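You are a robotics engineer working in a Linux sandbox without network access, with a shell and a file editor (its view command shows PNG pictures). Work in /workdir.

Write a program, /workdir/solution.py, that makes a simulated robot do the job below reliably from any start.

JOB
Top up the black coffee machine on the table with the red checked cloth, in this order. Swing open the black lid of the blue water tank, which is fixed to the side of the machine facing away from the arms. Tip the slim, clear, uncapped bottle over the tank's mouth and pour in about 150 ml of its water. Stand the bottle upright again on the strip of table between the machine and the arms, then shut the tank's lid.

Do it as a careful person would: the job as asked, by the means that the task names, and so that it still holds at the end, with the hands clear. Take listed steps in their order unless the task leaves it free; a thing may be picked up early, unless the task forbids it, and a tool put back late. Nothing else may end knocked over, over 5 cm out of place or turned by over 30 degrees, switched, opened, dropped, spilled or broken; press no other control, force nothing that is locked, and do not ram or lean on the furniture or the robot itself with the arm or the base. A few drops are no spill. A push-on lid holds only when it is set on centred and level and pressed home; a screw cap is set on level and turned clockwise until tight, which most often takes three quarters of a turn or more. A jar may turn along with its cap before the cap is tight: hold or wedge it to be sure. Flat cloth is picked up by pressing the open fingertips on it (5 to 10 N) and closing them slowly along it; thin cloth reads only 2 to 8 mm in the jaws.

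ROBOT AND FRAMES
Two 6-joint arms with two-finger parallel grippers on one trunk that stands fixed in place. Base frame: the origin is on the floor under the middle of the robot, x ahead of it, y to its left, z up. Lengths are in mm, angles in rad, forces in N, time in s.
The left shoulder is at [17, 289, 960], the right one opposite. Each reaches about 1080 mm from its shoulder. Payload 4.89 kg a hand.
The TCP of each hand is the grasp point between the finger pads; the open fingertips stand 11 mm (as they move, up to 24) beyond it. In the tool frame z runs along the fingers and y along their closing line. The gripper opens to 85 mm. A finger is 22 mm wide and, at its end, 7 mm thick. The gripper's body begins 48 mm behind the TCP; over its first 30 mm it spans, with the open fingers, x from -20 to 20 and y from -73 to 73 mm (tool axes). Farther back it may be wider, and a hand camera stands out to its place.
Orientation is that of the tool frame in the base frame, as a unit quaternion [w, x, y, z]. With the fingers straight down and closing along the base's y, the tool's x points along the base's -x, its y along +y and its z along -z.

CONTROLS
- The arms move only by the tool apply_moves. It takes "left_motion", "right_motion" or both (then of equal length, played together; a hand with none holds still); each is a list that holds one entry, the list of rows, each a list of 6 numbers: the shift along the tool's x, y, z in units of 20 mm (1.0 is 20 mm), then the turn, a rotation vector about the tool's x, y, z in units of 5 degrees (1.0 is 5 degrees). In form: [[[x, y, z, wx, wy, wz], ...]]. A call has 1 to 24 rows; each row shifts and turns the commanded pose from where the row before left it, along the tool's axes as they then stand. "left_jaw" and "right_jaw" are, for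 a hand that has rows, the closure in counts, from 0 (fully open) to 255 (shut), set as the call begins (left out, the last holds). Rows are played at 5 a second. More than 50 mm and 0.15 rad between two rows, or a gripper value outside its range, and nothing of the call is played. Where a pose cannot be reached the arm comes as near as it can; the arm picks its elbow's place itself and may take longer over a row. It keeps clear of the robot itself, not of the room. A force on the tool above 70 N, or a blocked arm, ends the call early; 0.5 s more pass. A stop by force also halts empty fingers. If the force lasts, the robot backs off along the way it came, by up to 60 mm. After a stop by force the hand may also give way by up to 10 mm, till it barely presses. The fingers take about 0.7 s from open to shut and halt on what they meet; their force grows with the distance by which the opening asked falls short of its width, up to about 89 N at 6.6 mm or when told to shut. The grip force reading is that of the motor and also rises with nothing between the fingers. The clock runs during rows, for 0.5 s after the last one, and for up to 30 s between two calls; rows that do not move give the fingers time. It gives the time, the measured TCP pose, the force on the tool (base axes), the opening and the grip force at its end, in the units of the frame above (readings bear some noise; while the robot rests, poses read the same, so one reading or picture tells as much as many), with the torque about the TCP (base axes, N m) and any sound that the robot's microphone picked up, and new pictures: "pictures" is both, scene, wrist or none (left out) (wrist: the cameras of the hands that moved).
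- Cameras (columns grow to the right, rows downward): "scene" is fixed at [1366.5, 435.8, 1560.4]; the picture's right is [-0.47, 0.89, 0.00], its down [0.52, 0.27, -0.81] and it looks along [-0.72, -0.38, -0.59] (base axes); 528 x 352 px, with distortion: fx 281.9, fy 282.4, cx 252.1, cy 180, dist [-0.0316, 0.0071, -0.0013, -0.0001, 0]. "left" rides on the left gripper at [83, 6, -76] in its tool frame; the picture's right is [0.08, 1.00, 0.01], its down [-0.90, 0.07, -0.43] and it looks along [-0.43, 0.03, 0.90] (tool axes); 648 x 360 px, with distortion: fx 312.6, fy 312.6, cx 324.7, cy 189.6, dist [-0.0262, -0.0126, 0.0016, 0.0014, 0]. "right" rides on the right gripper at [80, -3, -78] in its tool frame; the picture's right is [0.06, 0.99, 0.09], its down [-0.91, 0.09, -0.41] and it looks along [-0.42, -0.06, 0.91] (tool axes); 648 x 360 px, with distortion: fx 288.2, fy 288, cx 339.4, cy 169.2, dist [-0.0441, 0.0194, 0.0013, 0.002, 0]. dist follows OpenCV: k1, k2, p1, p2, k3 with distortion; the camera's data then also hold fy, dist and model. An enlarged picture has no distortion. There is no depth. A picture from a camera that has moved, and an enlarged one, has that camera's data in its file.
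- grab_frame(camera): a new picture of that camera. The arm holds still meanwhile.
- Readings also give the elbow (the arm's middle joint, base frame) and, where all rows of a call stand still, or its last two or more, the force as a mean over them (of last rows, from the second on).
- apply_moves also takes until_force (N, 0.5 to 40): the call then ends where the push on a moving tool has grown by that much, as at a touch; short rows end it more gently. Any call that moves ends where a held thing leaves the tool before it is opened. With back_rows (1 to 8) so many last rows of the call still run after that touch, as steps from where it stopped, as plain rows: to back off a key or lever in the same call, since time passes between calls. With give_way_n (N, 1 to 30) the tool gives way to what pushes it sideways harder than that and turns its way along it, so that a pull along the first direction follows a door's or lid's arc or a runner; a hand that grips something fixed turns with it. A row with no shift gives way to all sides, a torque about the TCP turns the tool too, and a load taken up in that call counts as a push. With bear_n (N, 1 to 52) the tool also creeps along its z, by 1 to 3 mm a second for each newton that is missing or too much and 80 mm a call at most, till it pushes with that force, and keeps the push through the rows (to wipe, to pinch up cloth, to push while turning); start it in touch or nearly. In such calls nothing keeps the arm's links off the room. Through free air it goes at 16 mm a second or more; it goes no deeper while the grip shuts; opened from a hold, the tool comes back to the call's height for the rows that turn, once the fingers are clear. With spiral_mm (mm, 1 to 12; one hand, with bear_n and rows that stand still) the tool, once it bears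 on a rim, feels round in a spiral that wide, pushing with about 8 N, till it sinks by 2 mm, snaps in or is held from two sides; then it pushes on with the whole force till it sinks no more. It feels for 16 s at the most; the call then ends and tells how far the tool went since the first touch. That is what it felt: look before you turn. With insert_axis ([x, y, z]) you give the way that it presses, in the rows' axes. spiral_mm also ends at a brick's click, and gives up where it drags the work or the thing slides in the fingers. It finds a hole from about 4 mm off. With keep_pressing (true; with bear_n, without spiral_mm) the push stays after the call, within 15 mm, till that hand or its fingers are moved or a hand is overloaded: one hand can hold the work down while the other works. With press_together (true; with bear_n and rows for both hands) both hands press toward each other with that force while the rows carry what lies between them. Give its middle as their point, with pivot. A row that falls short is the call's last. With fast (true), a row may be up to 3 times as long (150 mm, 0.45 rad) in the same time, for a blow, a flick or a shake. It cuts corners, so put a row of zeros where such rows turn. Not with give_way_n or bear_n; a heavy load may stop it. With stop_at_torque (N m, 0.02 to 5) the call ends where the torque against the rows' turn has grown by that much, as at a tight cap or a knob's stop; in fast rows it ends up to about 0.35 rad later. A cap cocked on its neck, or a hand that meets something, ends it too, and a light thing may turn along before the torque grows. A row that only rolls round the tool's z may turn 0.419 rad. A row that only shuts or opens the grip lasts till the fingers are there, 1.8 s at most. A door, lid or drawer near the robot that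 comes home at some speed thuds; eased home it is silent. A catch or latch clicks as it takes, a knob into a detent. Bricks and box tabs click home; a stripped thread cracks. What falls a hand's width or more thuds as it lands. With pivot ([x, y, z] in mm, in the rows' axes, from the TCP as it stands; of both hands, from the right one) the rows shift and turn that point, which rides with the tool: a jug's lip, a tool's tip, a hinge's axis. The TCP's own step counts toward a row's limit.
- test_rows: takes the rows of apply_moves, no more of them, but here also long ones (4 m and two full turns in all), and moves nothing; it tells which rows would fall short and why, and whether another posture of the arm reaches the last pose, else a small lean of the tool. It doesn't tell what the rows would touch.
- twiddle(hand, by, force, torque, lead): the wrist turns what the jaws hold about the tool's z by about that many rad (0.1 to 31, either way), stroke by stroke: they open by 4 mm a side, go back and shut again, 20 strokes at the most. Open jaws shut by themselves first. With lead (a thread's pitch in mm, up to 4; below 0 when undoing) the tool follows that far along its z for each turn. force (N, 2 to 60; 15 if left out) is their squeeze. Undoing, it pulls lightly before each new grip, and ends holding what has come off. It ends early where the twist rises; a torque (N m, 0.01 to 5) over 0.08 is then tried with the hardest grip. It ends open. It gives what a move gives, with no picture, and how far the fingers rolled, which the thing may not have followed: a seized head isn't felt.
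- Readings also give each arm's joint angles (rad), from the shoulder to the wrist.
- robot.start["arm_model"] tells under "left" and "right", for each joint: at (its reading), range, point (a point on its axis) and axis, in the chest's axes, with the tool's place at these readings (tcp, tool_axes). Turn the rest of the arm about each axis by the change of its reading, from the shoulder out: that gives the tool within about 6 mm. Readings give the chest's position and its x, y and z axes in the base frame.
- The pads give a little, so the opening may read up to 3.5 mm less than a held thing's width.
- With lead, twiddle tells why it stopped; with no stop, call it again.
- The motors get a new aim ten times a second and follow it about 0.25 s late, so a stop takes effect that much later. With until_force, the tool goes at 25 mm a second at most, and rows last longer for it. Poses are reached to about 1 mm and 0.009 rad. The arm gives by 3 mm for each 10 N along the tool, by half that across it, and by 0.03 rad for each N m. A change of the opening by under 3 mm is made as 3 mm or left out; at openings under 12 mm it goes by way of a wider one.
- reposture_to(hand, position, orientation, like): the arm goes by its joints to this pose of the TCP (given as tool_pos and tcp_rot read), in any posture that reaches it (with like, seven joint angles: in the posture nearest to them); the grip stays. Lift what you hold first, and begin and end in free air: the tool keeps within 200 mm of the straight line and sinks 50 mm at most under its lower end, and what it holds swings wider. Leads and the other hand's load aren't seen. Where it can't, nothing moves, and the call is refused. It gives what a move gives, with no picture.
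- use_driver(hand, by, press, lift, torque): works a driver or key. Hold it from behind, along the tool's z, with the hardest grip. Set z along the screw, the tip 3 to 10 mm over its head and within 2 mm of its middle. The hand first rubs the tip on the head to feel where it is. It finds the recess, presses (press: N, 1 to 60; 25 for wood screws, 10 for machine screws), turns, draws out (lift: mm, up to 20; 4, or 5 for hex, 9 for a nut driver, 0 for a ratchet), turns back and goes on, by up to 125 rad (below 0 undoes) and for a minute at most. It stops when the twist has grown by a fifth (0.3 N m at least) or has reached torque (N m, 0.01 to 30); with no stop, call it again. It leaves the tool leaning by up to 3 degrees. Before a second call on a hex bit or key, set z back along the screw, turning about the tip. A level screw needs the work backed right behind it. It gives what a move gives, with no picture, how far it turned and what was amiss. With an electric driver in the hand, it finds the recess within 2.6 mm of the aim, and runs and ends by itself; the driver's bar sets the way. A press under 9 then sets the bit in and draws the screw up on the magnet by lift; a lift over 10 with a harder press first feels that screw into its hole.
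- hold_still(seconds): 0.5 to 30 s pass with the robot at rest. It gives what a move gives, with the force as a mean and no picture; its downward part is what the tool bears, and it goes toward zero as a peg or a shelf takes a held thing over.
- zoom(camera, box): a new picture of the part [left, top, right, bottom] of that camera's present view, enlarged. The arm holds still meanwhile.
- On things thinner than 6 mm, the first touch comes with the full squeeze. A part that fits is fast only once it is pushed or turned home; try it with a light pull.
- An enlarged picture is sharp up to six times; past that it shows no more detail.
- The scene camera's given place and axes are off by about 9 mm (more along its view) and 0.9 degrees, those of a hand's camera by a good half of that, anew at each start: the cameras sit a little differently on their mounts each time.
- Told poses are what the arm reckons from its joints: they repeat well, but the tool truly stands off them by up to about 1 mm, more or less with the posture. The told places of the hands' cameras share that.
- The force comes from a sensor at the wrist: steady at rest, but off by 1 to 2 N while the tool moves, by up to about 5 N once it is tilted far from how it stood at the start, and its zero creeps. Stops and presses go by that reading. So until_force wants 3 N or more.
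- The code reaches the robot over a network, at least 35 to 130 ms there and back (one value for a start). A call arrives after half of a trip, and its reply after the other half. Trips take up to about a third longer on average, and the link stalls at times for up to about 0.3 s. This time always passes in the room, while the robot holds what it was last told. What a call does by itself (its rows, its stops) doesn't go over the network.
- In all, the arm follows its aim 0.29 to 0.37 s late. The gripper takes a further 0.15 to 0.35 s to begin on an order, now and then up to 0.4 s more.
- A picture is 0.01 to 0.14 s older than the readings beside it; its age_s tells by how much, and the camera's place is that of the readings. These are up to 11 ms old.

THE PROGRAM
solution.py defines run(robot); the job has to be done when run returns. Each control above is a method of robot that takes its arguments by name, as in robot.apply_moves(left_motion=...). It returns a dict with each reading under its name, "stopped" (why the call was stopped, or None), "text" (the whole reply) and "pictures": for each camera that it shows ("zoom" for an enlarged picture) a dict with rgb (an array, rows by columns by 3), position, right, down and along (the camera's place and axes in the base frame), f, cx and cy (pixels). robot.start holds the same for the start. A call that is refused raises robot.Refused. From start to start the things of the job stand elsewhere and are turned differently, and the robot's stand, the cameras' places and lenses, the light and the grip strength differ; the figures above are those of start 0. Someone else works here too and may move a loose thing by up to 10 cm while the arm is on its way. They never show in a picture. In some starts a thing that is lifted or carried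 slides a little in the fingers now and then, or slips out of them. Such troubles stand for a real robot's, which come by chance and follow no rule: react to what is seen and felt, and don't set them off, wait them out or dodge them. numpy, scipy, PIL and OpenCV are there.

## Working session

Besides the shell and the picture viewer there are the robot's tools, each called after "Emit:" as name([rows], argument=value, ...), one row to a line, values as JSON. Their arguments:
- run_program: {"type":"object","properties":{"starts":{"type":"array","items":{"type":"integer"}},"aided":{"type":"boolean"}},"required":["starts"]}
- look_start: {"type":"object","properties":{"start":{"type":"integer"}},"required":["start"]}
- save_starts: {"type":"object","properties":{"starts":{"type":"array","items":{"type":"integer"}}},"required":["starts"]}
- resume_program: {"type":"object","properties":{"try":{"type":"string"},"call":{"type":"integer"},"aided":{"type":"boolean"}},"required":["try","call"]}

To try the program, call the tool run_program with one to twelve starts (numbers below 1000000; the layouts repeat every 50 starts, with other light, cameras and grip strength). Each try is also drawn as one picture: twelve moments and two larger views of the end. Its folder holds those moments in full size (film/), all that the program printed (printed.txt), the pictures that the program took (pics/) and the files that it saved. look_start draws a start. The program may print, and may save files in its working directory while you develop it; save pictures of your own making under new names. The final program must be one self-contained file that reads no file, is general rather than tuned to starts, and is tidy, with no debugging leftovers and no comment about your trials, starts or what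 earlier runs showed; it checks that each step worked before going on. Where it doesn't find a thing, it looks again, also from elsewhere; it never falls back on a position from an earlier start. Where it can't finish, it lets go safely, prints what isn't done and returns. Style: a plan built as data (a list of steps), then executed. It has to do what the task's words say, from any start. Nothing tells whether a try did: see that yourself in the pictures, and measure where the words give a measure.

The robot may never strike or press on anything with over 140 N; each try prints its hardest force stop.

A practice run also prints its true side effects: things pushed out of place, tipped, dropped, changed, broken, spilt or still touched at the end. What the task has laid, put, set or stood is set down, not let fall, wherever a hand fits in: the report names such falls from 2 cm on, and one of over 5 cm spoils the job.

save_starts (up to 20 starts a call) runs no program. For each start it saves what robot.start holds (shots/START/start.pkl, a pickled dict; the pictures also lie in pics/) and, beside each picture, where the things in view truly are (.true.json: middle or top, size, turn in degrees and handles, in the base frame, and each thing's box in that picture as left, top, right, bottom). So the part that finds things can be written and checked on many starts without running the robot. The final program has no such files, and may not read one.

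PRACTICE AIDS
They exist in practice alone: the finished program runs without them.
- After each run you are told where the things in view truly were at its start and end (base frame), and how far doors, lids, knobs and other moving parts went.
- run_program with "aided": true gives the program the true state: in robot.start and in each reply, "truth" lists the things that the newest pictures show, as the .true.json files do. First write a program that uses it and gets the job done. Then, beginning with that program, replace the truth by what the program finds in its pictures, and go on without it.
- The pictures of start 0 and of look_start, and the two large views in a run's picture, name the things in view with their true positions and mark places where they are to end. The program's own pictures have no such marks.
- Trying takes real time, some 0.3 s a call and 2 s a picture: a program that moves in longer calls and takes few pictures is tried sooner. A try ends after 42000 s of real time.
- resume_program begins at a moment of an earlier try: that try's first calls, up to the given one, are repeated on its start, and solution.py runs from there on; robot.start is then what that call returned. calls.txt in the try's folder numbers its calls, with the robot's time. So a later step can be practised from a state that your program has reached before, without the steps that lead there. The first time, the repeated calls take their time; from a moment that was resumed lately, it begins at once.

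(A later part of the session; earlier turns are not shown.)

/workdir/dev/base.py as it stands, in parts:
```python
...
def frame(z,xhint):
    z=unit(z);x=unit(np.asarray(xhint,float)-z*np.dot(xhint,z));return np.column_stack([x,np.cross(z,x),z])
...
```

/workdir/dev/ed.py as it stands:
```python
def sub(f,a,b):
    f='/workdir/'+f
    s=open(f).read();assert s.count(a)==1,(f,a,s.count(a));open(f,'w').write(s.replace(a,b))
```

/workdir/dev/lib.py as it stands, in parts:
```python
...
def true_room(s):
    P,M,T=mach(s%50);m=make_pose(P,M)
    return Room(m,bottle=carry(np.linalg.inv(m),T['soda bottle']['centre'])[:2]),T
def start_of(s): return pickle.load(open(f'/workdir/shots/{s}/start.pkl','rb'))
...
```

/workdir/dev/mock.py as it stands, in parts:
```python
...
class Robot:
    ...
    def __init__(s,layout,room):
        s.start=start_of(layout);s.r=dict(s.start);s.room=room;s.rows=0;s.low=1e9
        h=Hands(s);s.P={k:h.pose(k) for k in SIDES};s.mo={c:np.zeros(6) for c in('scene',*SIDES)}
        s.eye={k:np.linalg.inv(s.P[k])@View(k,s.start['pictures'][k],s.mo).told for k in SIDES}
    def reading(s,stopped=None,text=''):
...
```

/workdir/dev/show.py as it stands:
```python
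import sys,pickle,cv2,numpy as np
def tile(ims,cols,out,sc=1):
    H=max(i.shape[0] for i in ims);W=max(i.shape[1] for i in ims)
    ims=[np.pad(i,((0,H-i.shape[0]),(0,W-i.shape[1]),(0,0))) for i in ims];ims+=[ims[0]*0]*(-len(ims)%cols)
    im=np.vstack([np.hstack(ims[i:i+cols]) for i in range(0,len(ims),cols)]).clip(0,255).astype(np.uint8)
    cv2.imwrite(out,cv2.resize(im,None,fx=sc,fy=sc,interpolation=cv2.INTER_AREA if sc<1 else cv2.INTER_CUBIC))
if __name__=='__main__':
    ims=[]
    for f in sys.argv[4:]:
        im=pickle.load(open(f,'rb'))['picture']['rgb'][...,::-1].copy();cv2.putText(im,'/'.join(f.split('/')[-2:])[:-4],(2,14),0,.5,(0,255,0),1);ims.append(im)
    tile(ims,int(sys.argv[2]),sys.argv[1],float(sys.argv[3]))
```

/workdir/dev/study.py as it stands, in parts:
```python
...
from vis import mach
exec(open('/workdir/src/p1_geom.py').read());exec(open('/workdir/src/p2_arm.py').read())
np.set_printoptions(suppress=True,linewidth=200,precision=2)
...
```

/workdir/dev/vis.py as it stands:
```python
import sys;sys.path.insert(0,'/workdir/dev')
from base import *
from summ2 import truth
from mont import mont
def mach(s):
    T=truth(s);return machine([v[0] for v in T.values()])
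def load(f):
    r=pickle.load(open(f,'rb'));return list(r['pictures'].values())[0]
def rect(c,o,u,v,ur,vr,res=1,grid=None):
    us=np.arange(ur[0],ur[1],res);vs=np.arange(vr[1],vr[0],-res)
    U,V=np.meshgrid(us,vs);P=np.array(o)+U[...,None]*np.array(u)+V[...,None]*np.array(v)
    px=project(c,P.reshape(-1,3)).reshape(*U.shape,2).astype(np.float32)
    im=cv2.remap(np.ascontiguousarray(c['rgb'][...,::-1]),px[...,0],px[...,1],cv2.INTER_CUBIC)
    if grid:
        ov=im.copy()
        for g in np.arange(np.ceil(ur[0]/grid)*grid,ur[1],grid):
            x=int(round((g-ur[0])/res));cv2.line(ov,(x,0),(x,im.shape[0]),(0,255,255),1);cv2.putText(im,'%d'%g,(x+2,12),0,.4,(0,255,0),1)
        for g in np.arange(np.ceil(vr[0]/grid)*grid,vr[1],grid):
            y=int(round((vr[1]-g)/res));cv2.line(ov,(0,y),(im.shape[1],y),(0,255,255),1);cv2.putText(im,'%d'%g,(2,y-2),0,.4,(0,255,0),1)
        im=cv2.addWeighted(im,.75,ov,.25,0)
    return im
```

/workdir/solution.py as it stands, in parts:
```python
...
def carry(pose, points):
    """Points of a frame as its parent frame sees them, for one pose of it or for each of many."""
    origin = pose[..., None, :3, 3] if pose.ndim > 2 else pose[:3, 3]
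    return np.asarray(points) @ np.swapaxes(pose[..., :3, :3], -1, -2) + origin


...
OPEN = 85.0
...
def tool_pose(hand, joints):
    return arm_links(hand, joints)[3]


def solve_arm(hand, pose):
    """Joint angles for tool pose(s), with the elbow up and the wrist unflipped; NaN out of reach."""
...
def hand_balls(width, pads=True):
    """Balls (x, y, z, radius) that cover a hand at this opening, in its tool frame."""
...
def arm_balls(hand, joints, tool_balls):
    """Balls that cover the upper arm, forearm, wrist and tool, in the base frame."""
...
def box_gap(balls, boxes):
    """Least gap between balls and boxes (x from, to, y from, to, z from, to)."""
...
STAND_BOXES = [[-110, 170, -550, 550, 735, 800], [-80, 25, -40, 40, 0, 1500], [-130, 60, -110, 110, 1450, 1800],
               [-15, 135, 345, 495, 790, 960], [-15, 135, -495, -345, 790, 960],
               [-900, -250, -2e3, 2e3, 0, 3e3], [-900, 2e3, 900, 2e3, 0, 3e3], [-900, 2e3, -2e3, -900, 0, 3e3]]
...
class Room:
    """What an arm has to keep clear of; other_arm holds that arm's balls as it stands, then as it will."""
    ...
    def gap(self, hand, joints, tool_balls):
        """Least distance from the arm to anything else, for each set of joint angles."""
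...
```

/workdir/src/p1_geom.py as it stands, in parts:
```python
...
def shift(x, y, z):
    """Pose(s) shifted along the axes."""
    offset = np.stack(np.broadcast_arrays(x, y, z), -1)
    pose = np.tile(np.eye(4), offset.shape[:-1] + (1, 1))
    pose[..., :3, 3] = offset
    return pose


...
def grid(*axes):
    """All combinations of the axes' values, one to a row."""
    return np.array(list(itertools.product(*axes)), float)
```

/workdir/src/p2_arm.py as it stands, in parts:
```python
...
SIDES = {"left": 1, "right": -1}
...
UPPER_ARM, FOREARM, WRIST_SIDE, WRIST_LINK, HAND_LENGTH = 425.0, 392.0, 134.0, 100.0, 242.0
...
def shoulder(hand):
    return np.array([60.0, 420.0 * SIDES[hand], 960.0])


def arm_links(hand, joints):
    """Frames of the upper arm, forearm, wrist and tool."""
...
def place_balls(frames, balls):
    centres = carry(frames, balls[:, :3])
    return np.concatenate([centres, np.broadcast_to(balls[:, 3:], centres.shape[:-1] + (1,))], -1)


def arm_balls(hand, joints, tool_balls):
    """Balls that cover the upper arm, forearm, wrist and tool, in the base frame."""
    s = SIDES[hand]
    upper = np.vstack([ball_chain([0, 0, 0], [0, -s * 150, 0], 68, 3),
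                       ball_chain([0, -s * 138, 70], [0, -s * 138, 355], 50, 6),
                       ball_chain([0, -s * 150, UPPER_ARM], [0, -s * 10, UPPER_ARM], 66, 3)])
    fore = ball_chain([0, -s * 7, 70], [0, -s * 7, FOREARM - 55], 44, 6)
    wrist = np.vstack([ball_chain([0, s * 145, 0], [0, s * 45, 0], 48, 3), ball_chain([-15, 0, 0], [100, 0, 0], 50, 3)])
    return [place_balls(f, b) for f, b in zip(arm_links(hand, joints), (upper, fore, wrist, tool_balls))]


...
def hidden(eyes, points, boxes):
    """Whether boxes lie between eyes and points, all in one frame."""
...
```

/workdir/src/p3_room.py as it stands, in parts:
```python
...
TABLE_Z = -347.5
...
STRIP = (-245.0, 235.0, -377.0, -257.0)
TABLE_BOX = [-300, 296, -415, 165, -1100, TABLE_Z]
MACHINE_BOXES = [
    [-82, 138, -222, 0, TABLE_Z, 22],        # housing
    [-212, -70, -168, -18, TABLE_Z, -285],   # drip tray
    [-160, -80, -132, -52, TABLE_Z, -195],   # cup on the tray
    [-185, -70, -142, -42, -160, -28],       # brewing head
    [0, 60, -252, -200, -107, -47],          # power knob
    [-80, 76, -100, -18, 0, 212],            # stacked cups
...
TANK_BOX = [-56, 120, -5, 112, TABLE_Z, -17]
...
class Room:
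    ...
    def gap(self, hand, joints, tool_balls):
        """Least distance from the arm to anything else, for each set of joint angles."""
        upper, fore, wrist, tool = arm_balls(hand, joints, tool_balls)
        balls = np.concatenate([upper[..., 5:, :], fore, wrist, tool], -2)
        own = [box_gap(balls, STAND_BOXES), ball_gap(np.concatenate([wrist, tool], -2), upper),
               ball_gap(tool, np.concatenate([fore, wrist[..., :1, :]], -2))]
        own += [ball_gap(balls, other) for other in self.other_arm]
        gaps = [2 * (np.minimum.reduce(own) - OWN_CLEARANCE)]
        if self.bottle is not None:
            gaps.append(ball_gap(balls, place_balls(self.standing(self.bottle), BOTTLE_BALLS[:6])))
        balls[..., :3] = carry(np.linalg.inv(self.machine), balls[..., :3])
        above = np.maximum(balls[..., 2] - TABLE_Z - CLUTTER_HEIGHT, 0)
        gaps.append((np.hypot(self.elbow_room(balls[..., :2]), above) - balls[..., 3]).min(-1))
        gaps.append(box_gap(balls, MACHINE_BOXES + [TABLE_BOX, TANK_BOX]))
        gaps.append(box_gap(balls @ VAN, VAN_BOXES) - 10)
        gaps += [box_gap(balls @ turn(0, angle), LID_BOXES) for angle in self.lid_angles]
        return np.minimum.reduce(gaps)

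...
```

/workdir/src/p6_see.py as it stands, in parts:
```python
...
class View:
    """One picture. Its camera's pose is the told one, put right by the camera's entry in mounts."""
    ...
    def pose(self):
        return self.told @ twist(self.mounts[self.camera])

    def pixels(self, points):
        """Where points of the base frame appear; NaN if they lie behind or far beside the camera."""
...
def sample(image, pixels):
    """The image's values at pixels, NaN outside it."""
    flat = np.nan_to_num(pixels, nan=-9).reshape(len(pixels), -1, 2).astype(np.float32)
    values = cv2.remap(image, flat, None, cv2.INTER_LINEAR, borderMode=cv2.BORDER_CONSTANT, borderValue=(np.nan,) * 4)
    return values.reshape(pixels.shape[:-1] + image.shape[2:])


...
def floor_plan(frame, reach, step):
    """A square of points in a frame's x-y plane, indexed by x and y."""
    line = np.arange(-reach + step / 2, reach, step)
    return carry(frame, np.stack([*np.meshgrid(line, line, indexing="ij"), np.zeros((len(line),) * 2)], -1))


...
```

```bash
cd /workdir; cat src/p*.py > solution.py; cd dev; export OMP_NUM_THREADS=1 OPENBLAS_NUM_THREADS=1; cat > probe_blk.py <<'E'
from lib import *
ims=[]
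for hand,e,text,q,(q0,poses),st,sc,wr in pickle.load(open('../runs/024_start325/out.pk','rb')):
    room=Room(**st);Q=solve_arm(hand,poses);print(e);print([l for l in text.split('\n') if 'leant' in l or 'right_force' in l or 'hardest' in l or 'right_tool' in l])
    print('from',q0,'at',q,'to',Q[-1],len(Q));print('gaps',room.gap(hand,Q,hand_balls(OPEN)).round(),room.gap(hand,q,hand_balls(OPEN)))
    print('stand',[round(float(box_gap(b,STAND_BOXES))) for b in arm_balls(hand,q,hand_balls(OPEN))], 'tool in machine',carry(np.linalg.inv(room.machine),tool_pose(hand,q)[:3,3]))
    ims+=[sc['rgb'][...,::-1],wr['rgb'][...,::-1]]
tile(ims,4,'/tmp/a.png',.7)
E
python probe_blk.py
```

```text
the right arm did not get through: stopped in row 8 (right hand): the arm was blocked (hand on something outside); the commanded pose is now the measured one
['right_tool_pos: [116.4, -373.5, 600.8]', 'right_force: [0.9, 3.0, 0.2]', 'the right wrist leant on something, up to 54 N']
from [-0.41  1.19  2.08  1.84  1.79  1.81] at [-0.18  1.35  2.14  1.85  1.9   2.22] to [0.01 1.48 2.2  1.86 2.01 2.57] 11
gaps [51. 48. 46. 46. 46. 47. 50. 54. 60. 62. 57.] 45.418004270736674
stand [-68, 143, 124, 69] tool in machine [ 599.04 -114.92 -465.48]
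the right arm did not get through: stopped in row 4 (right hand): the arm was blocked (hand on something outside); the commanded pose is now the measured one
['right_tool_pos: [115.7, -387.5, 601.0]', 'right_force: [1.0, 3.2, 0.7]', 'the right wrist leant on something, up to 73 N', 'hardest press of base, trunk or arm so far: 73 N']
from [-0.18  1.35  2.14  1.85  1.9   2.22] at [-0.23  1.35  2.15  1.87  1.95  2.18] to [-0.16  1.37  2.14  1.86  1.95  2.1 ] 4
gaps [46. 46. 47. 47.] 54.88696719112738
stand [-68, 136, 116, 67] tool in machine [ 608.64 -105.39 -465.48]
```

View /tmp/a.png

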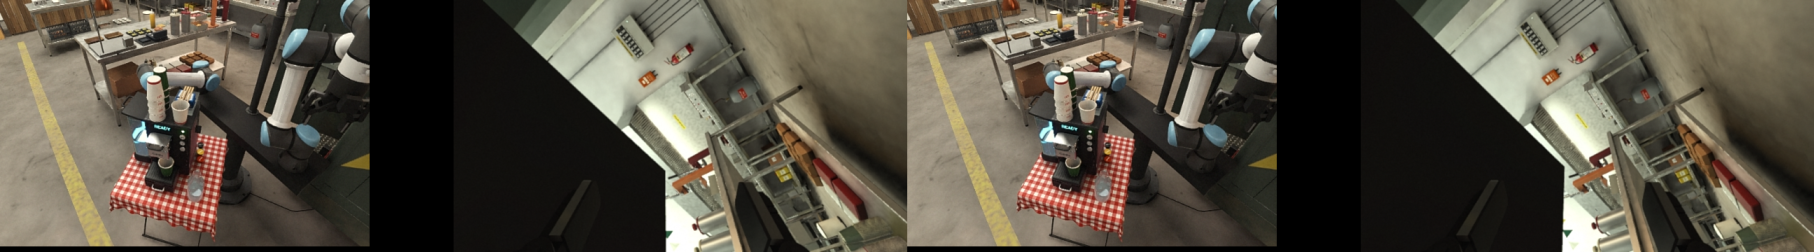

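```bash
cd /workdir/dev; export OMP_NUM_THREADS=1 OPENBLAS_NUM_THREADS=1; cat > t_env.py <<'E'
from lib import *
for hand,e,text,q,_,st,sc,wr in pickle.load(open('../runs/024_start325/out.pk','rb')):
    print(place_balls(np.linalg.inv(st['machine']),np.vstack(arm_balls(hand,q,hand_balls(OPEN)[-5:-4])[2:])).round())
mo={c:np.zeros(6) for c in('scene','left','right')};V=[]
for s in range(30):
    r,T=true_room(s);inv=np.linalg.inv(r.machine);v=View('scene',start_of(s)['pictures']['scene'],mo);V.append((v,r.machine))
    print(s,'base',inv[:3,3].round(),'sh',carry(inv,[shoulder(h) for h in SIDES])[:,:2].round().tolist(),'cam',carry(inv,v.pose[:3,3]).round())
ims=[]
for z in -1066,-170:
    P=floor_plan(shift(0,-125,z),2200,6);A=np.array([sample(v.rgb,v.pixels(carry(m,P))) for v,m in V]);im=np.nan_to_num(np.nanmedian(A,0))[...,::-1].transpose(1,0,2)[::-1].copy()
    px=lambda x,y:(int((x+2200)/6),int((2200-125-y)/6))
    for k in range(-2000,2001,500):
        cv2.putText(im,str(k),(px(k,0)[0],12),0,.4,(0,255,0));cv2.putText(im,str(k),(0,px(0,k)[1]),0,.4,(0,255,0))
        for j in range(-2000,2001,500):cv2.circle(im,px(k,j),1,(0,255,0),-1)
    for v,m in V:
        for h in SIDES:cv2.circle(im,px(*carry(np.linalg.inv(m),shoulder(h))[:2]),2,(255,0,0) if h=='left' else (0,255,255),-1)
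    ims.append(im)
tile(ims,2,'/tmp/a.png')
E
python t_env.py 2>&1 | grep -v -i warn
```

```text
  P=floor_plan(shift(0,-125,z),2200,6);A=np.array([sample(v.rgb,v.pixels(carry(m,P))) for v,m in V]);im=np.nan_to_num(np.nanmedian(A,0))[...,::-1].transpose(1,0,2)[::-1].copy()
[[ 506.  111. -381.   48.]
 [ 467.   80. -381.   48.]
 [ 427.   49. -381.   48.]
 [ 391.   22. -366.   50.]
 [ 394.   19. -423.   50.]
 [ 396.   16. -480.   50.]
 [ 423.   -1. -478.   42.]]
[[ 519.  114. -379.   48.]
 [ 479.   85. -379.   48.]
 [ 438.   55. -379.   48.]
 [ 401.   30. -364.   50.]
 [ 403.   27. -421.   50.]
 [ 405.   24. -479.   50.]
 [ 432.    7. -477.   42.]]
0 base [ -612.   268. -1070.] sh [[-327.0, 581.0], [-799.0, -113.0]] cam [ 763. -140.  490.]
1 base [  651.  -423. -1075.] sh [[342.0, -714.0], [867.0, -58.0]] cam [-1191.  -422.  1143.]
2 base [ -614.   195. -1058.] sh [[-340.0, 520.0], [-785.0, -193.0]] cam [ 944. -663.  670.]
3 base [ -595.   265. -1076.] sh [[-291.0, 561.0], [-804.0, -105.0]] cam [ 803. -568.  893.]
4 base [   24.  -662. -1059.] sh [[-398.0, -701.0], [419.0, -507.0]] cam [-676.  -34. 1062.]
5 base [   13.  -591. -1066.] sh [[-411.0, -598.0], [419.0, -466.0]] cam [-975.  251.  658.]
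6 base [   60.  -752. -1073.] sh [[-362.0, -800.0], [451.0, -588.0]] cam [-682. -335.  612.]
7 base [   31.  -722. -1059.] sh [[-393.0, -701.0], [444.0, -624.0]] cam [-628. -329.  686.]
8 base [   40.  -636. -1062.] sh [[-384.0, -623.0], [451.0, -531.0]] cam [-741. -352.  534.]
9 base [ -647.   257. -1074.] sh [[-371.0, 580.0], [-821.0, -130.0]] cam [ 449. -541.  715.]
10 base [  116.  -644. -1070.] sh [[-307.0, -611.0], [531.0, -558.0]] cam [-621.  179. 1040.]
11 base [   29.  -713. -1067.] sh [[-395.0, -693.0], [441.0, -614.0]] cam [-809. -129.  974.]
12 base [   27.  -697. -1069.] sh [[-394.0, -643.0], [446.0, -630.0]] cam [-505.  -41.  742.]
13 base [  639.  -491. -1061.] sh [[376.0, -823.0], [799.0, -97.0]] cam [-683. -442.  561.]
14 base [ -895.  -225. -1071.] sh [[-858.0, 197.0], [-813.0, -641.0]] cam [ 496. -734.  558.]
15 base [   19.  -660. -1076.] sh [[-403.0, -618.0], [436.0, -581.0]] cam [-696.   92.  514.]
16 base [  -35.  -687. -1075.] sh [[-456.0, -641.0], [383.0, -614.0]] cam [-630. -115.  652.]
17 base [   -5.  -738. -1074.] sh [[-427.0, -783.0], [387.0, -576.0]] cam [-672.  293.  928.]
18 base [   41.  -672. -1061.] sh [[-382.0, -638.0], [457.0, -585.0]] cam [-622.  154.  549.]
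19 base [ -469.  -621. -1058.] sh [[-739.0, -294.0], [-118.0, -860.0]] cam [ 609. -286.  668.]
20 base [ -831.  -117. -1064.] sh [[-795.0, 306.0], [-747.0, -533.0]] cam [ 602. -470. 1096.]
21 base [   72.  -692. -1071.] sh [[-352.0, -709.0], [474.0, -556.0]] cam [-658.   31.  576.]
22 base [   33.  -650. -1061.] sh [[-390.0, -687.0], [428.0, -496.0]] cam [-960.  426. 1191.]
23 base [   86.  -624. -1067.] sh [[-338.0, -619.0], [495.0, -510.0]] cam [-515.  129.  668.]
24 base [ -610.   253. -1071.] sh [[-339.0, 579.0], [-779.0, -136.0]] cam [ 516. -585.  637.]
25 base [  439.  -474. -1066.] sh [[116.0, -749.0], [672.0, -120.0]] cam [-513.  -71.  740.]
26 base [  101.  -627. -1076.] sh [[-323.0, -621.0], [510.0, -515.0]] cam [-1034.    -8.   692.]
27 base [ -609.   267. -1072.] sh [[-344.0, 599.0], [-770.0, -126.0]] cam [ 742. -551.  958.]
28 base [ -873.  -210. -1075.] sh [[-851.0, 214.0], [-774.0, -622.0]] cam [ 481. -411.  762.]
29 base [   31.  -702. -1059.] sh [[-392.0, -666.0], [447.0, -619.0]] cam [ 719. -482.  612.]
```

View /tmp/a.png

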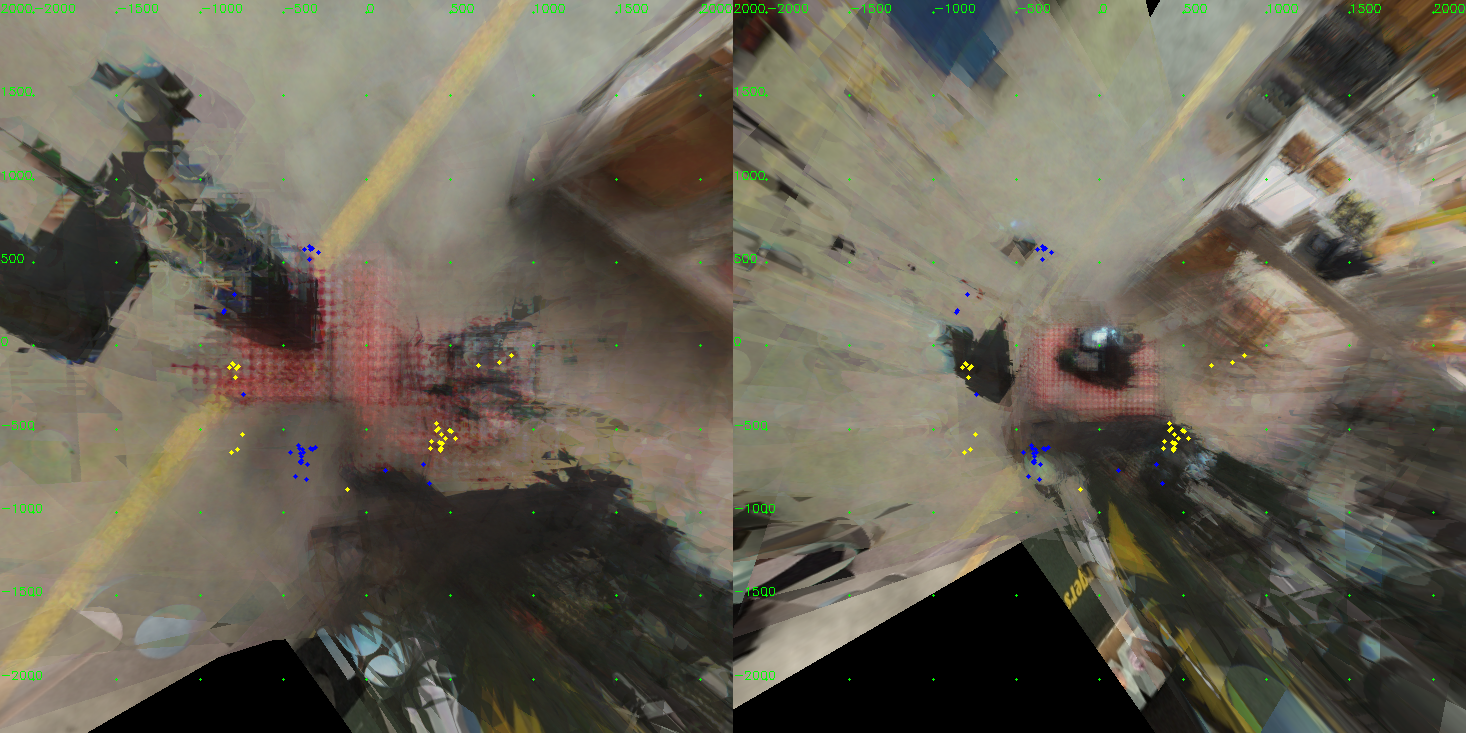

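```bash
cd /workdir/dev; export OMP_NUM_THREADS=1 OPENBLAS_NUM_THREADS=1; cat > t_cable.py <<'E'
from lib import *
C=[];tp=np.array([380,0,-430.])
for d in sorted(glob.glob('../runs/020_*')):
    m,mo=pickle.load(open(d+'/cal.pk','rb'))
    for f in sorted(glob.glob(d+'/0*_survey*.pkl')+glob.glob(d+'/0*_look*.pkl')+glob.glob(d+'/0*_find*.pkl')):
        r=pickle.load(open(f,'rb'));p=r['picture'];v=View(r['camera'],dict(p,rgb=p['rgb'][:8,:8]),mo);e=carry(np.linalg.inv(m),v.pose[:3,3]);u=v.pixels(carry(m,tp));h,w=p['rgb'].shape[:2]
        if 90<u[0]<w-90 and 70<u[1]<h-70 and not hidden(e,tp,MACHINE_BOXES+[TANK_BOX,TABLE_BOX]):C.append((np.linalg.norm(e-tp),f,e,v,m,p['rgb']))
C.sort(key=lambda c:c[0]);K=[]
for c in C:
    if all(np.linalg.norm(c[2]-k[2])>170 for k in K):K.append(c)
ims=[];K=K[:6];pickle.dump([(k[1]) for k in K],open('cable_views.pk','wb'))
for d,f,e,v,m,rgb in K:
    print(f,e.round());im=rgb[...,::-1].copy()
    for p in [391,22,-366],[396,16,-480]:cv2.circle(im,tuple(v.pixels(carry(m,np.array(p,float))).astype(int).tolist()),3,(0,255,0),-1)
    ims.append(im)
tile(ims,2,'/tmp/a.png',1)
E
python t_cable.py
```

```text
../runs/020_start301/003_survey_left.pkl [ 298. -319.   -9.]
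../runs/020_start322/008_survey_right.pkl [ 533. -198.  117.]
../runs/020_start313/005_survey_left.pkl [ 132. -368.   47.]
../runs/020_start325/010_survey_right.pkl [ 314. -192.  199.]
../runs/020_start301/006_survey_left.pkl [  59. -502.  -32.]
../runs/020_start319/009_survey_right.pkl [ 261. -485.   85.]
```

View /tmp/a.png

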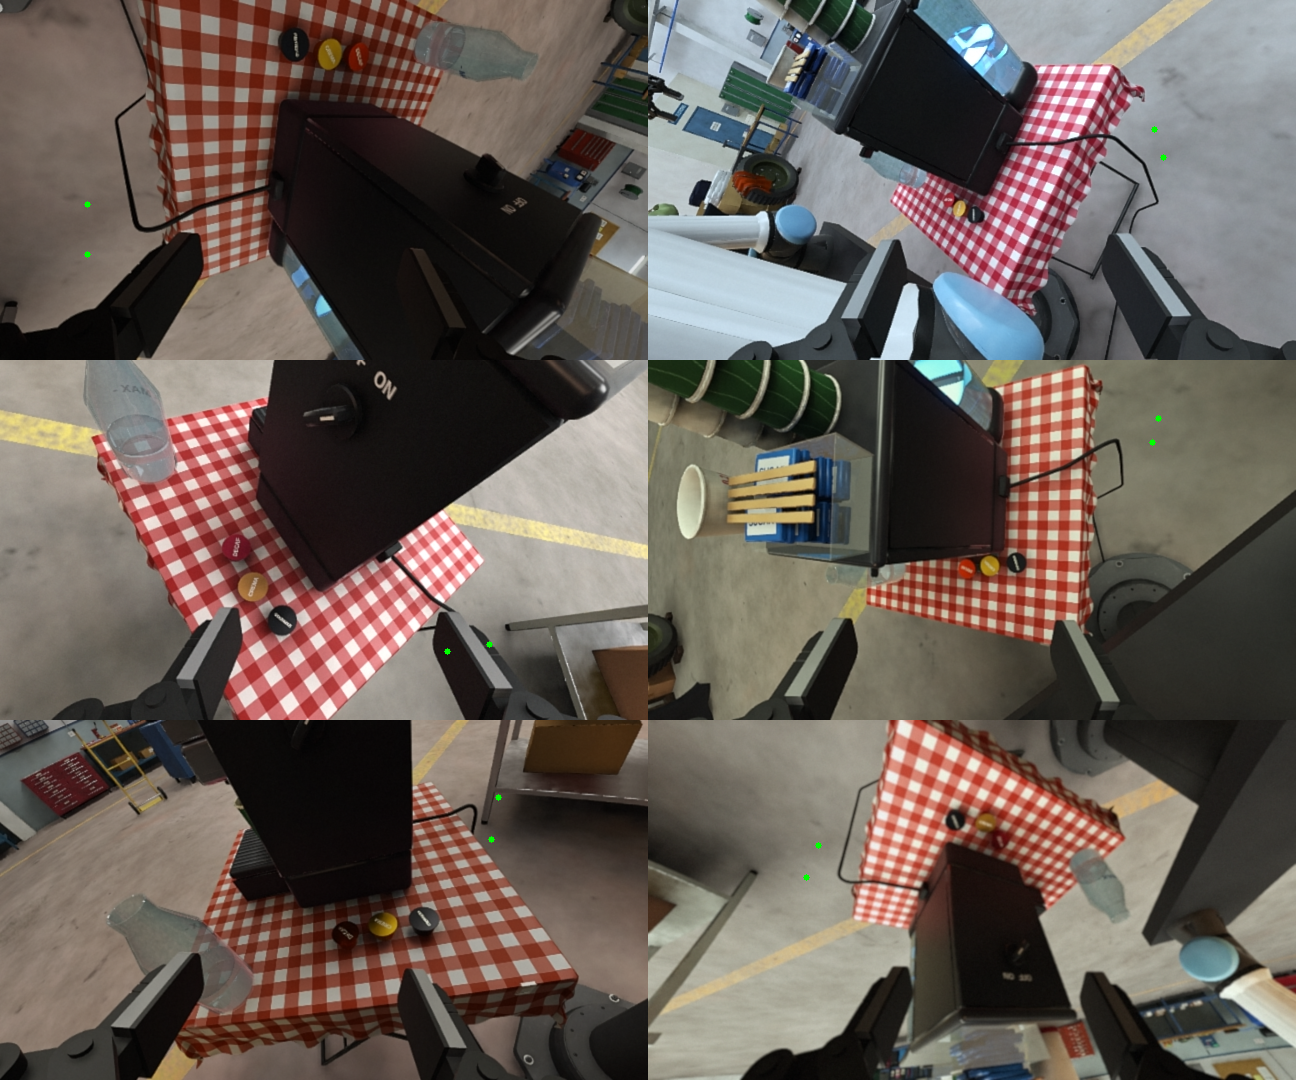

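```bash
cd /workdir/dev; export OMP_NUM_THREADS=1 OPENBLAS_NUM_THREADS=1; cat > t_cable2.py <<'E'
from lib import *
import os
V=[]
for f in pickle.load(open('cable_views.pk','rb')):
    m,mo=pickle.load(open(os.path.dirname(f)+'/cal.pk','rb'));r=pickle.load(open(f,'rb'));V.append((View(r['camera'],r['picture'],mo),m))
for n,o in dict(plug={0:(270,187),1:(362,144),2:(396,198),3:(364,126),5:(274,168)},bend={0:(142,229),1:(467,139),3:(468,80),4:(471,85)},low={0:(117,120),1:(510,203),3:(474,124),5:(205,78)},knob={0:(480,172),2:(326,58),5:(371,231)}).items():
    r=optimize.least_squares(lambda p:np.concatenate([V[k][0].pixels(carry(V[k][1],p))-u for k,u in o.items()]),[30,-240,-80.] if n=='knob' else [250,-50,-350.]);print(n,r.x,r.fun.round())
E
python t_cable2.py; cat ed.py
```

```text
plug [ 149.37  -90.28 -303.45] [-2. -0. -2. -1. -3.  0. -2. -1. -4.  1.]
bend [ 324.42   -3.27 -367.3 ] [-3.  0. -4. -4. -1. -1.  3.  5.]
low [ 357.08  -13.78 -768.74] [-3.  3. -3. -3.  1. -0.  4. -5.]
knob [  25.67 -233.77  -84.01] [ 0. -1.  1. -1. -1. -2.]
def sub(f,a,b):
    f='/workdir/'+f
    s=open(f).read();assert s.count(a)==1,(f,a,s.count(a));open(f,'w').write(s.replace(a,b))
```

```bash
cd /workdir/dev; export OMP_NUM_THREADS=1 OPENBLAS_NUM_THREADS=1; python - <<'E'
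from ed import sub
sub('src/p2_arm.py','''    """Balls that cover the upper arm, forearm, wrist and tool, in the base frame."""''','''    """Balls of the base frame that cover the upper arm, forearm, wrist and tool, and the first two's thick ends."""''')
sub('src/p2_arm.py','''    return [place_balls(f, b) for f, b in zip(arm_links(hand, joints), (upper, fore, wrist, tool_balls))]''','''    elbow = grid([0], [-s * 165], [UPPER_ARM], [85])
    cuff = np.vstack([grid([0], [s * 3], [325, 362], [57]), grid([-13, 13], [-s * 10, s * 16], [405], [44])])
    frames = arm_links(hand, joints)
    return [place_balls(f, b) for f, b in zip(frames + frames[:2], (upper, fore, wrist, tool_balls, elbow, cuff))]''')
sub('src/p3_room.py','upper, fore, wrist, tool = arm_balls','upper, fore, wrist, tool, elbow, cuff = arm_balls')
sub('src/p3_room.py','''OWN_CLEARANCE)]
''','''OWN_CLEARANCE)]
        balls = np.concatenate([balls, elbow, cuff], -2)
''')
sub('src/p3_room.py','MACHINE_BOXES + [TABLE_BOX, TANK_BOX]','MACHINE_BOXES + CORD_BOXES + TABLE_BOXES + [TANK_BOX]')
sub('src/p3_room.py','TABLE_BOX = [-300, 296, -415, 165, -1100, TABLE_Z]','''TABLE_BOXES = [[-300, 296, -415, 165, -1100, TABLE_Z], [-3000, 3000, -3000, 3000, -1100, TABLE_Z - 250]]
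CORD_BOXES = [[138, 200, -110, -55, TABLE_Z, -285], [270, 355, -45, 20, -1100, -330]]''')
sub('src/p3_room.py','[0, 60, -252, -200, -107, -47], ','[0, 60, -250, -200, -108, -48], ')
E
sed -i 's/,TABLE_BOX\]/]+TABLE_BOXES/' t_cable.py; grep -n TABLE_BOX ../src/*.py t_pour.py | cut -c1-120
cat > t_boxes.py <<'E'
from lib import *
import os
C=[]
for d in sorted(glob.glob('../runs/020_*')):
    m,mo=pickle.load(open(d+'/cal.pk','rb'))
    for f in sorted(glob.glob(d+'/0*_survey*.pkl')):
        r=pickle.load(open(f,'rb'));p=r['picture'];v=View(r['camera'],dict(p,rgb=p['rgb'][:8,:8]),mo);e=carry(np.linalg.inv(m),v.pose[:3,3])
        u=v.pixels(carry(m,np.array([[0,-60,150.],[-150,-100,-300]])));
        if (u>0).all() and (u<[648,360]).all():C.append((f,e,v,m,p['rgb']))
K=[C[0]]
while len(K)<4:K.append(max(C,key=lambda c:min(np.linalg.norm(c[1]-k[1]) for k in K)))
ims=[]
for f,e,v,m,rgb in K:
    im=cv2.resize(255*(rgb[...,::-1]/255)**.6,None,fx=1.3,fy=1.3)
    for b in MACHINE_BOXES+CORD_BOXES+[TANK_BOX]:
        c=grid(b[0:2],b[2:4],np.maximum(b[4:6],-500))
        for i,j in itertools.combinations(range(8),2):
            if (c[i]!=c[j]).sum()==1:
                P=np.linspace(c[i],c[j],40);u=v.pixels(carry(m,P))*1.3
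                for x,hd in zip(u,hidden(e,P+(e-P)*.03,MACHINE_BOXES[:1])):
                    if np.isfinite(x).all() and not hd:cv2.circle(im,tuple(x.astype(int).tolist()),0,(0,255,0),-1)
    ims.append(im)
tile(ims,2,'/tmp/a.png',1)
E
python t_boxes.py; cat t_weight.py; python t_weight.py 020
```

```text
../src/p3_room.py:8:TABLE_BOXES = [[-300, 296, -415, 165, -1100, TABLE_Z], [-3000, 3000, -3000, 3000, -1100, TABLE_Z - 2
../src/p3_room.py:99:        gaps.append(box_gap(balls, MACHINE_BOXES + CORD_BOXES + TABLE_BOXES + [TANK_BOX]))
from lib import *
A=[]
for d in sorted(glob.glob('../runs/'+sys.argv[1]+'*')):
    R=run_of(d[8:],'*gauge*');R=[r for r in R]
    if not R:continue
    h=R[0]['hand'];F=np.array([r['reading'][h+'_mean force'] for r in R]).reshape(-1,6,3);t=np.array([r['reading']['t'] for r in R]).reshape(-1,6)
    print(d[8:],'t',(t.mean(1)-t.mean(1)[0]).round(),'dFz',(F.mean(1)-F.mean(1)[0])[:,2]/.00981,'dFxy',(F.mean(1)[-1]-F.mean(1)[0])[:2]/.00981,'sd',(F-F[0])[1:,:,2].std(1).mean()/.00981);A.append((F.mean(1)[-1]-F.mean(1)[0])/.00981)
print(np.mean(A,0),np.std(A,0))
print({k:v for k,v in R[0]['reading'].items() if k!='text'});print(R[0]['truth']['soda bottle'])
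020_start220 t [  0.  25.  56.  82. 105.] dFz [  0.   109.58  53.18 149.51 142.2 ] dFxy [ 35.68 -41.11] sd 23.64675955684524
020_start301 t [ 0. 25. 51. 75.] dFz [  0.    98.03 156.3  197.25] dFxy [-19.71 -10.87] sd 22.91469917947464
020_start303 t [ 0. 27. 54. 79.] dFz [  0.    55.05 153.41 149.34] dFxy [-40.1   33.64] sd 21.915680036205767
020_start309 t [ 0. 27. 53. 78.] dFz [  0.    66.43 106.35 146.28] dFxy [28.88 11.55] sd 23.90885895197077
020_start311 t [ 0. 25. 49. 72.] dFz [  0.    94.46 153.24 138.8 ] dFxy [  6.29 -36.19] sd 12.555085766206203
020_start313 t [  0.  25.  66.  92. 116.] dFz [  0.    75.6  106.69 100.92 169.05] dFxy [  4.76 -19.54] sd 26.227536693381328
020_start314 t [ 0. 25. 50. 74.] dFz [  0.    63.88  84.44 165.82] dFxy [-3.06 18.18] sd 28.95727418197398
020_start319 t [ 0. 26. 53.] dFz [  0.    52.84 141.35] dFxy [-24.13 -16.99] sd 35.03909881852823
020_start322 t [ 0. 26. 53. 79.] dFz [  0.    36.53  93.78 143.05] dFxy [-8.66 19.37] sd 19.134810787678827
020_start325 t [ 0. 26. 51. 75.] dFz [  0.    92.42 109.07 159.19] dFxy [ 39.76 -16.48] sd 56.59848083678387
020_start326 t [ 0. 26. 52. 76.] dFz [  0.    91.4  135.24 188.07] dFxy [ 3.23 52.5 ] sd 29.41044091220618
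020_start328 t [  0.  33.  68.  93. 119. 143.] dFz [  0.    -8.15 -43.32  66.09 117.91 136.94] dFxy [-34.15  11.55] sd 25.163379266990294
[ -0.93   0.47 156.44] [25.13 27.26 19.09]
{'stopped': None, 't': 240.9, 'left_tool_pos': [949.0, 280.5, 1168.2], 'left_tcp_rot': [0.541, 0.279, 0.746, 0.27], 'left_force': [2.1, 0.5, -1.1], 'left_mean force': [2.05, 0.16, -1.13], 'left_moment': [-0.12, 0.47, 0.04], 'left_width': 79.2, 'left_gripper_force': 75.3, 'left_joint angles': [0.045, 0.7, 0.0, 1.258, 3.255, 1.716, -0.782], 'left_elbow': [333.1, 401.0, 1285.1], 'right_tool_pos': [570.1, 8.6, 1146.2], 'right_tcp_rot': [0.514, -0.023, 0.754, 0.409], 'right_force': [-0.3, 0.4, -1.0], 'right_mean force': [-0.31, 0.3, -1.03], 'right_moment': [0.08, -0.11, -0.06], 'right_width': 85.3, 'right_gripper_force': 0.1, 'right_joint angles': [0.377, 0.293, 0.0, 2.098, 3.815, 1.251, 0.595], 'right_elbow': [171.0, -368.0, 1367.0], 'chest position': [0.2, -0.0, 959.8], 'chest axes': [[1.0, 0.0, -0.0001], [0.0, 1.0, 0.0], [0.0001, 0.0, 1.0]]}
{'name': 'soda bottle', 'centre': [949.0, 276.0, 1173.0], 'size': [80.0, 76.0, 195.0], 'yaw': -20.0, 'tilt': 45, 'foot_top_z': [1073.0, 1273.0]}
```

View /tmp/a.png

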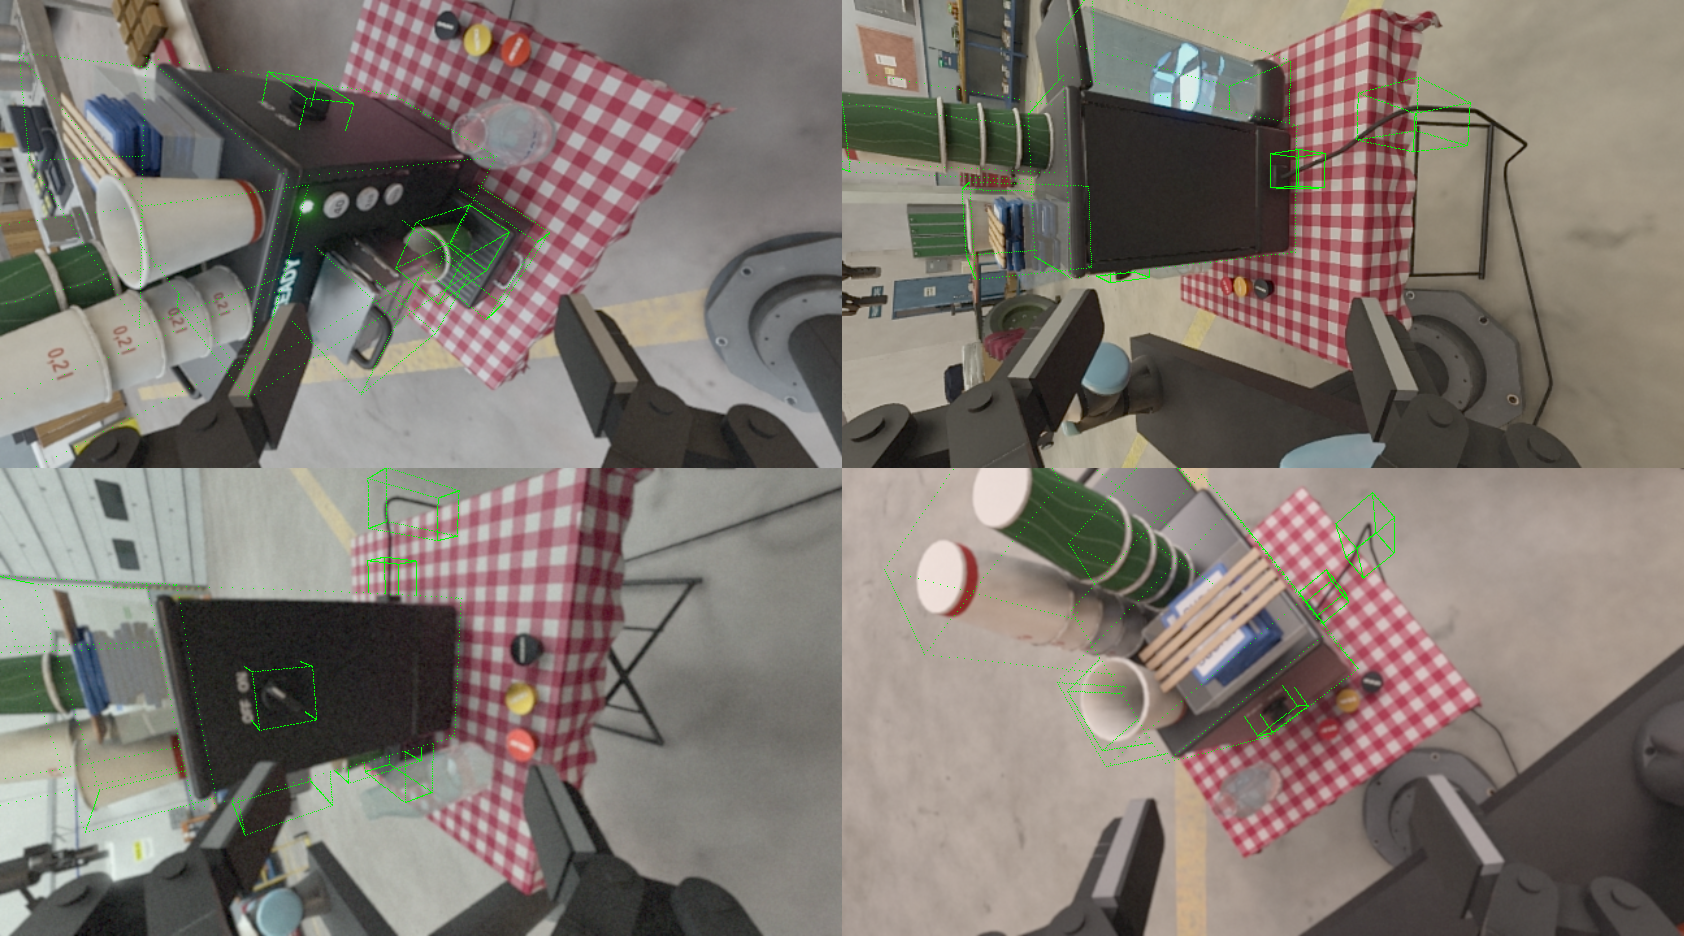

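```bash
cd /workdir/dev; export OMP_NUM_THREADS=1 OPENBLAS_NUM_THREADS=1; cat t_gauge.py t_meas.py; R=../runs/020_start; python show.py /tmp/a.png 3 0.85 ${R}313/022* ${R}313/023* ${R}313/035* ${R}220/017* ${R}220/018* ${R}220/030* ${R}328/017* ${R}328/018* ${R}328/030*
(python mock.py 25 1 13 22 26 5 10 8 23 4 21 15 18 16 12 > /tmp/m1.txt 2>&1; python mock.py 0 2 3 6 7 9 11 14 17 19 20 24 27 28 29 > /tmp/m2.txt 2>&1) > /dev/null 2>&1 &
```

```text
from lib import *
import os
def gauges(d,force=False):
    f=f'/workdir/runs/{d}/gauges.pk'
    if os.path.exists(f) and not force:return pickle.load(open(f,'rb'))
    R,m,mounts=calibrated(d);room=Room(m);R=[r for r in R if r['tag']=='gauge'];out=[]
    for k in range(0,len(R),6):
        G=R[k:k+6];S=[(View(r['camera'],r['picture'],mounts),tool_of(r,r['hand'])) for r in G]
        me,g1,P=see_grip(room,G[0]['hand'],S,G[0]['grip'])
        W=np.array([water_match(s[0],p) for s,p in zip(S,P)])
        out.append(dict(me=me,grip=g1,P=P,W=W,eye=(np.linalg.inv(P[3])@S[3][0].pose)[:3,3],dirz=S[3][0].pose[2,2],each=[outline_match(s[0],p[None],m)[0] for s,p in zip(S,P)]))
    pickle.dump(out,open(f,'wb'));return out
def peaks(sc):
    sc=ndimage.gaussian_filter1d(sc,5);k=sc.argmax();loc=(sc==ndimage.maximum_filter1d(sc,9))&(np.abs(VOLUMES-VOLUMES[k])>15);j=np.where(loc,sc,-9).argmax()
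    return '%3.0f %.2f/%3.0f %.2f'%(VOLUMES[k],sc[k],VOLUMES[j],sc[j])
if __name__=='__main__':
  for d in sys.argv[1:]:
    d=d.split('runs/')[-1]
    for g in gauges(d):
        W=g['W'].reshape(3,2,-1).mean(0);e=g['eye']-[0,0,97]
        print(d[-3:],'bear %4.0f slant %3.0f dist %3.0f down %3.0f'%(np.arctan2(e[1],e[0])/DEG,np.arctan2(np.hypot(*e[:2]),e[2])/DEG,np.linalg.norm(e),-np.arcsin(g['dirz'])/DEG),np.reshape(g['each'],(3,2)).mean(0),peaks(W[0]),'|',peaks(W[1]),flush=True)
from t_gauge import *
for d in sys.argv[1:]:
    d=d.split('runs/')[-1];M=Measure();o=[]
    for k,g in enumerate(gauges(d)):
        try:M.read(*g['W'].reshape(3,2,-1).mean(0));ok=''
        except Failed:ok='!!'
        E=np.array(M.evidence);b=np.argmax(E.max(2).sum(0)-.001*np.abs(np.arange(-18,19)));l=E[-1,b]
        o.append('%3.0f %3.0f b%3d m%.2f%s'%(M.left,M.poured,b-18,l.max()-l[np.abs(VOLUMES-M.left)>30].max(),ok))
        if not(d=='017_start110' and k==0):M.next_splash()
    print(d,' | '.join(o))
```

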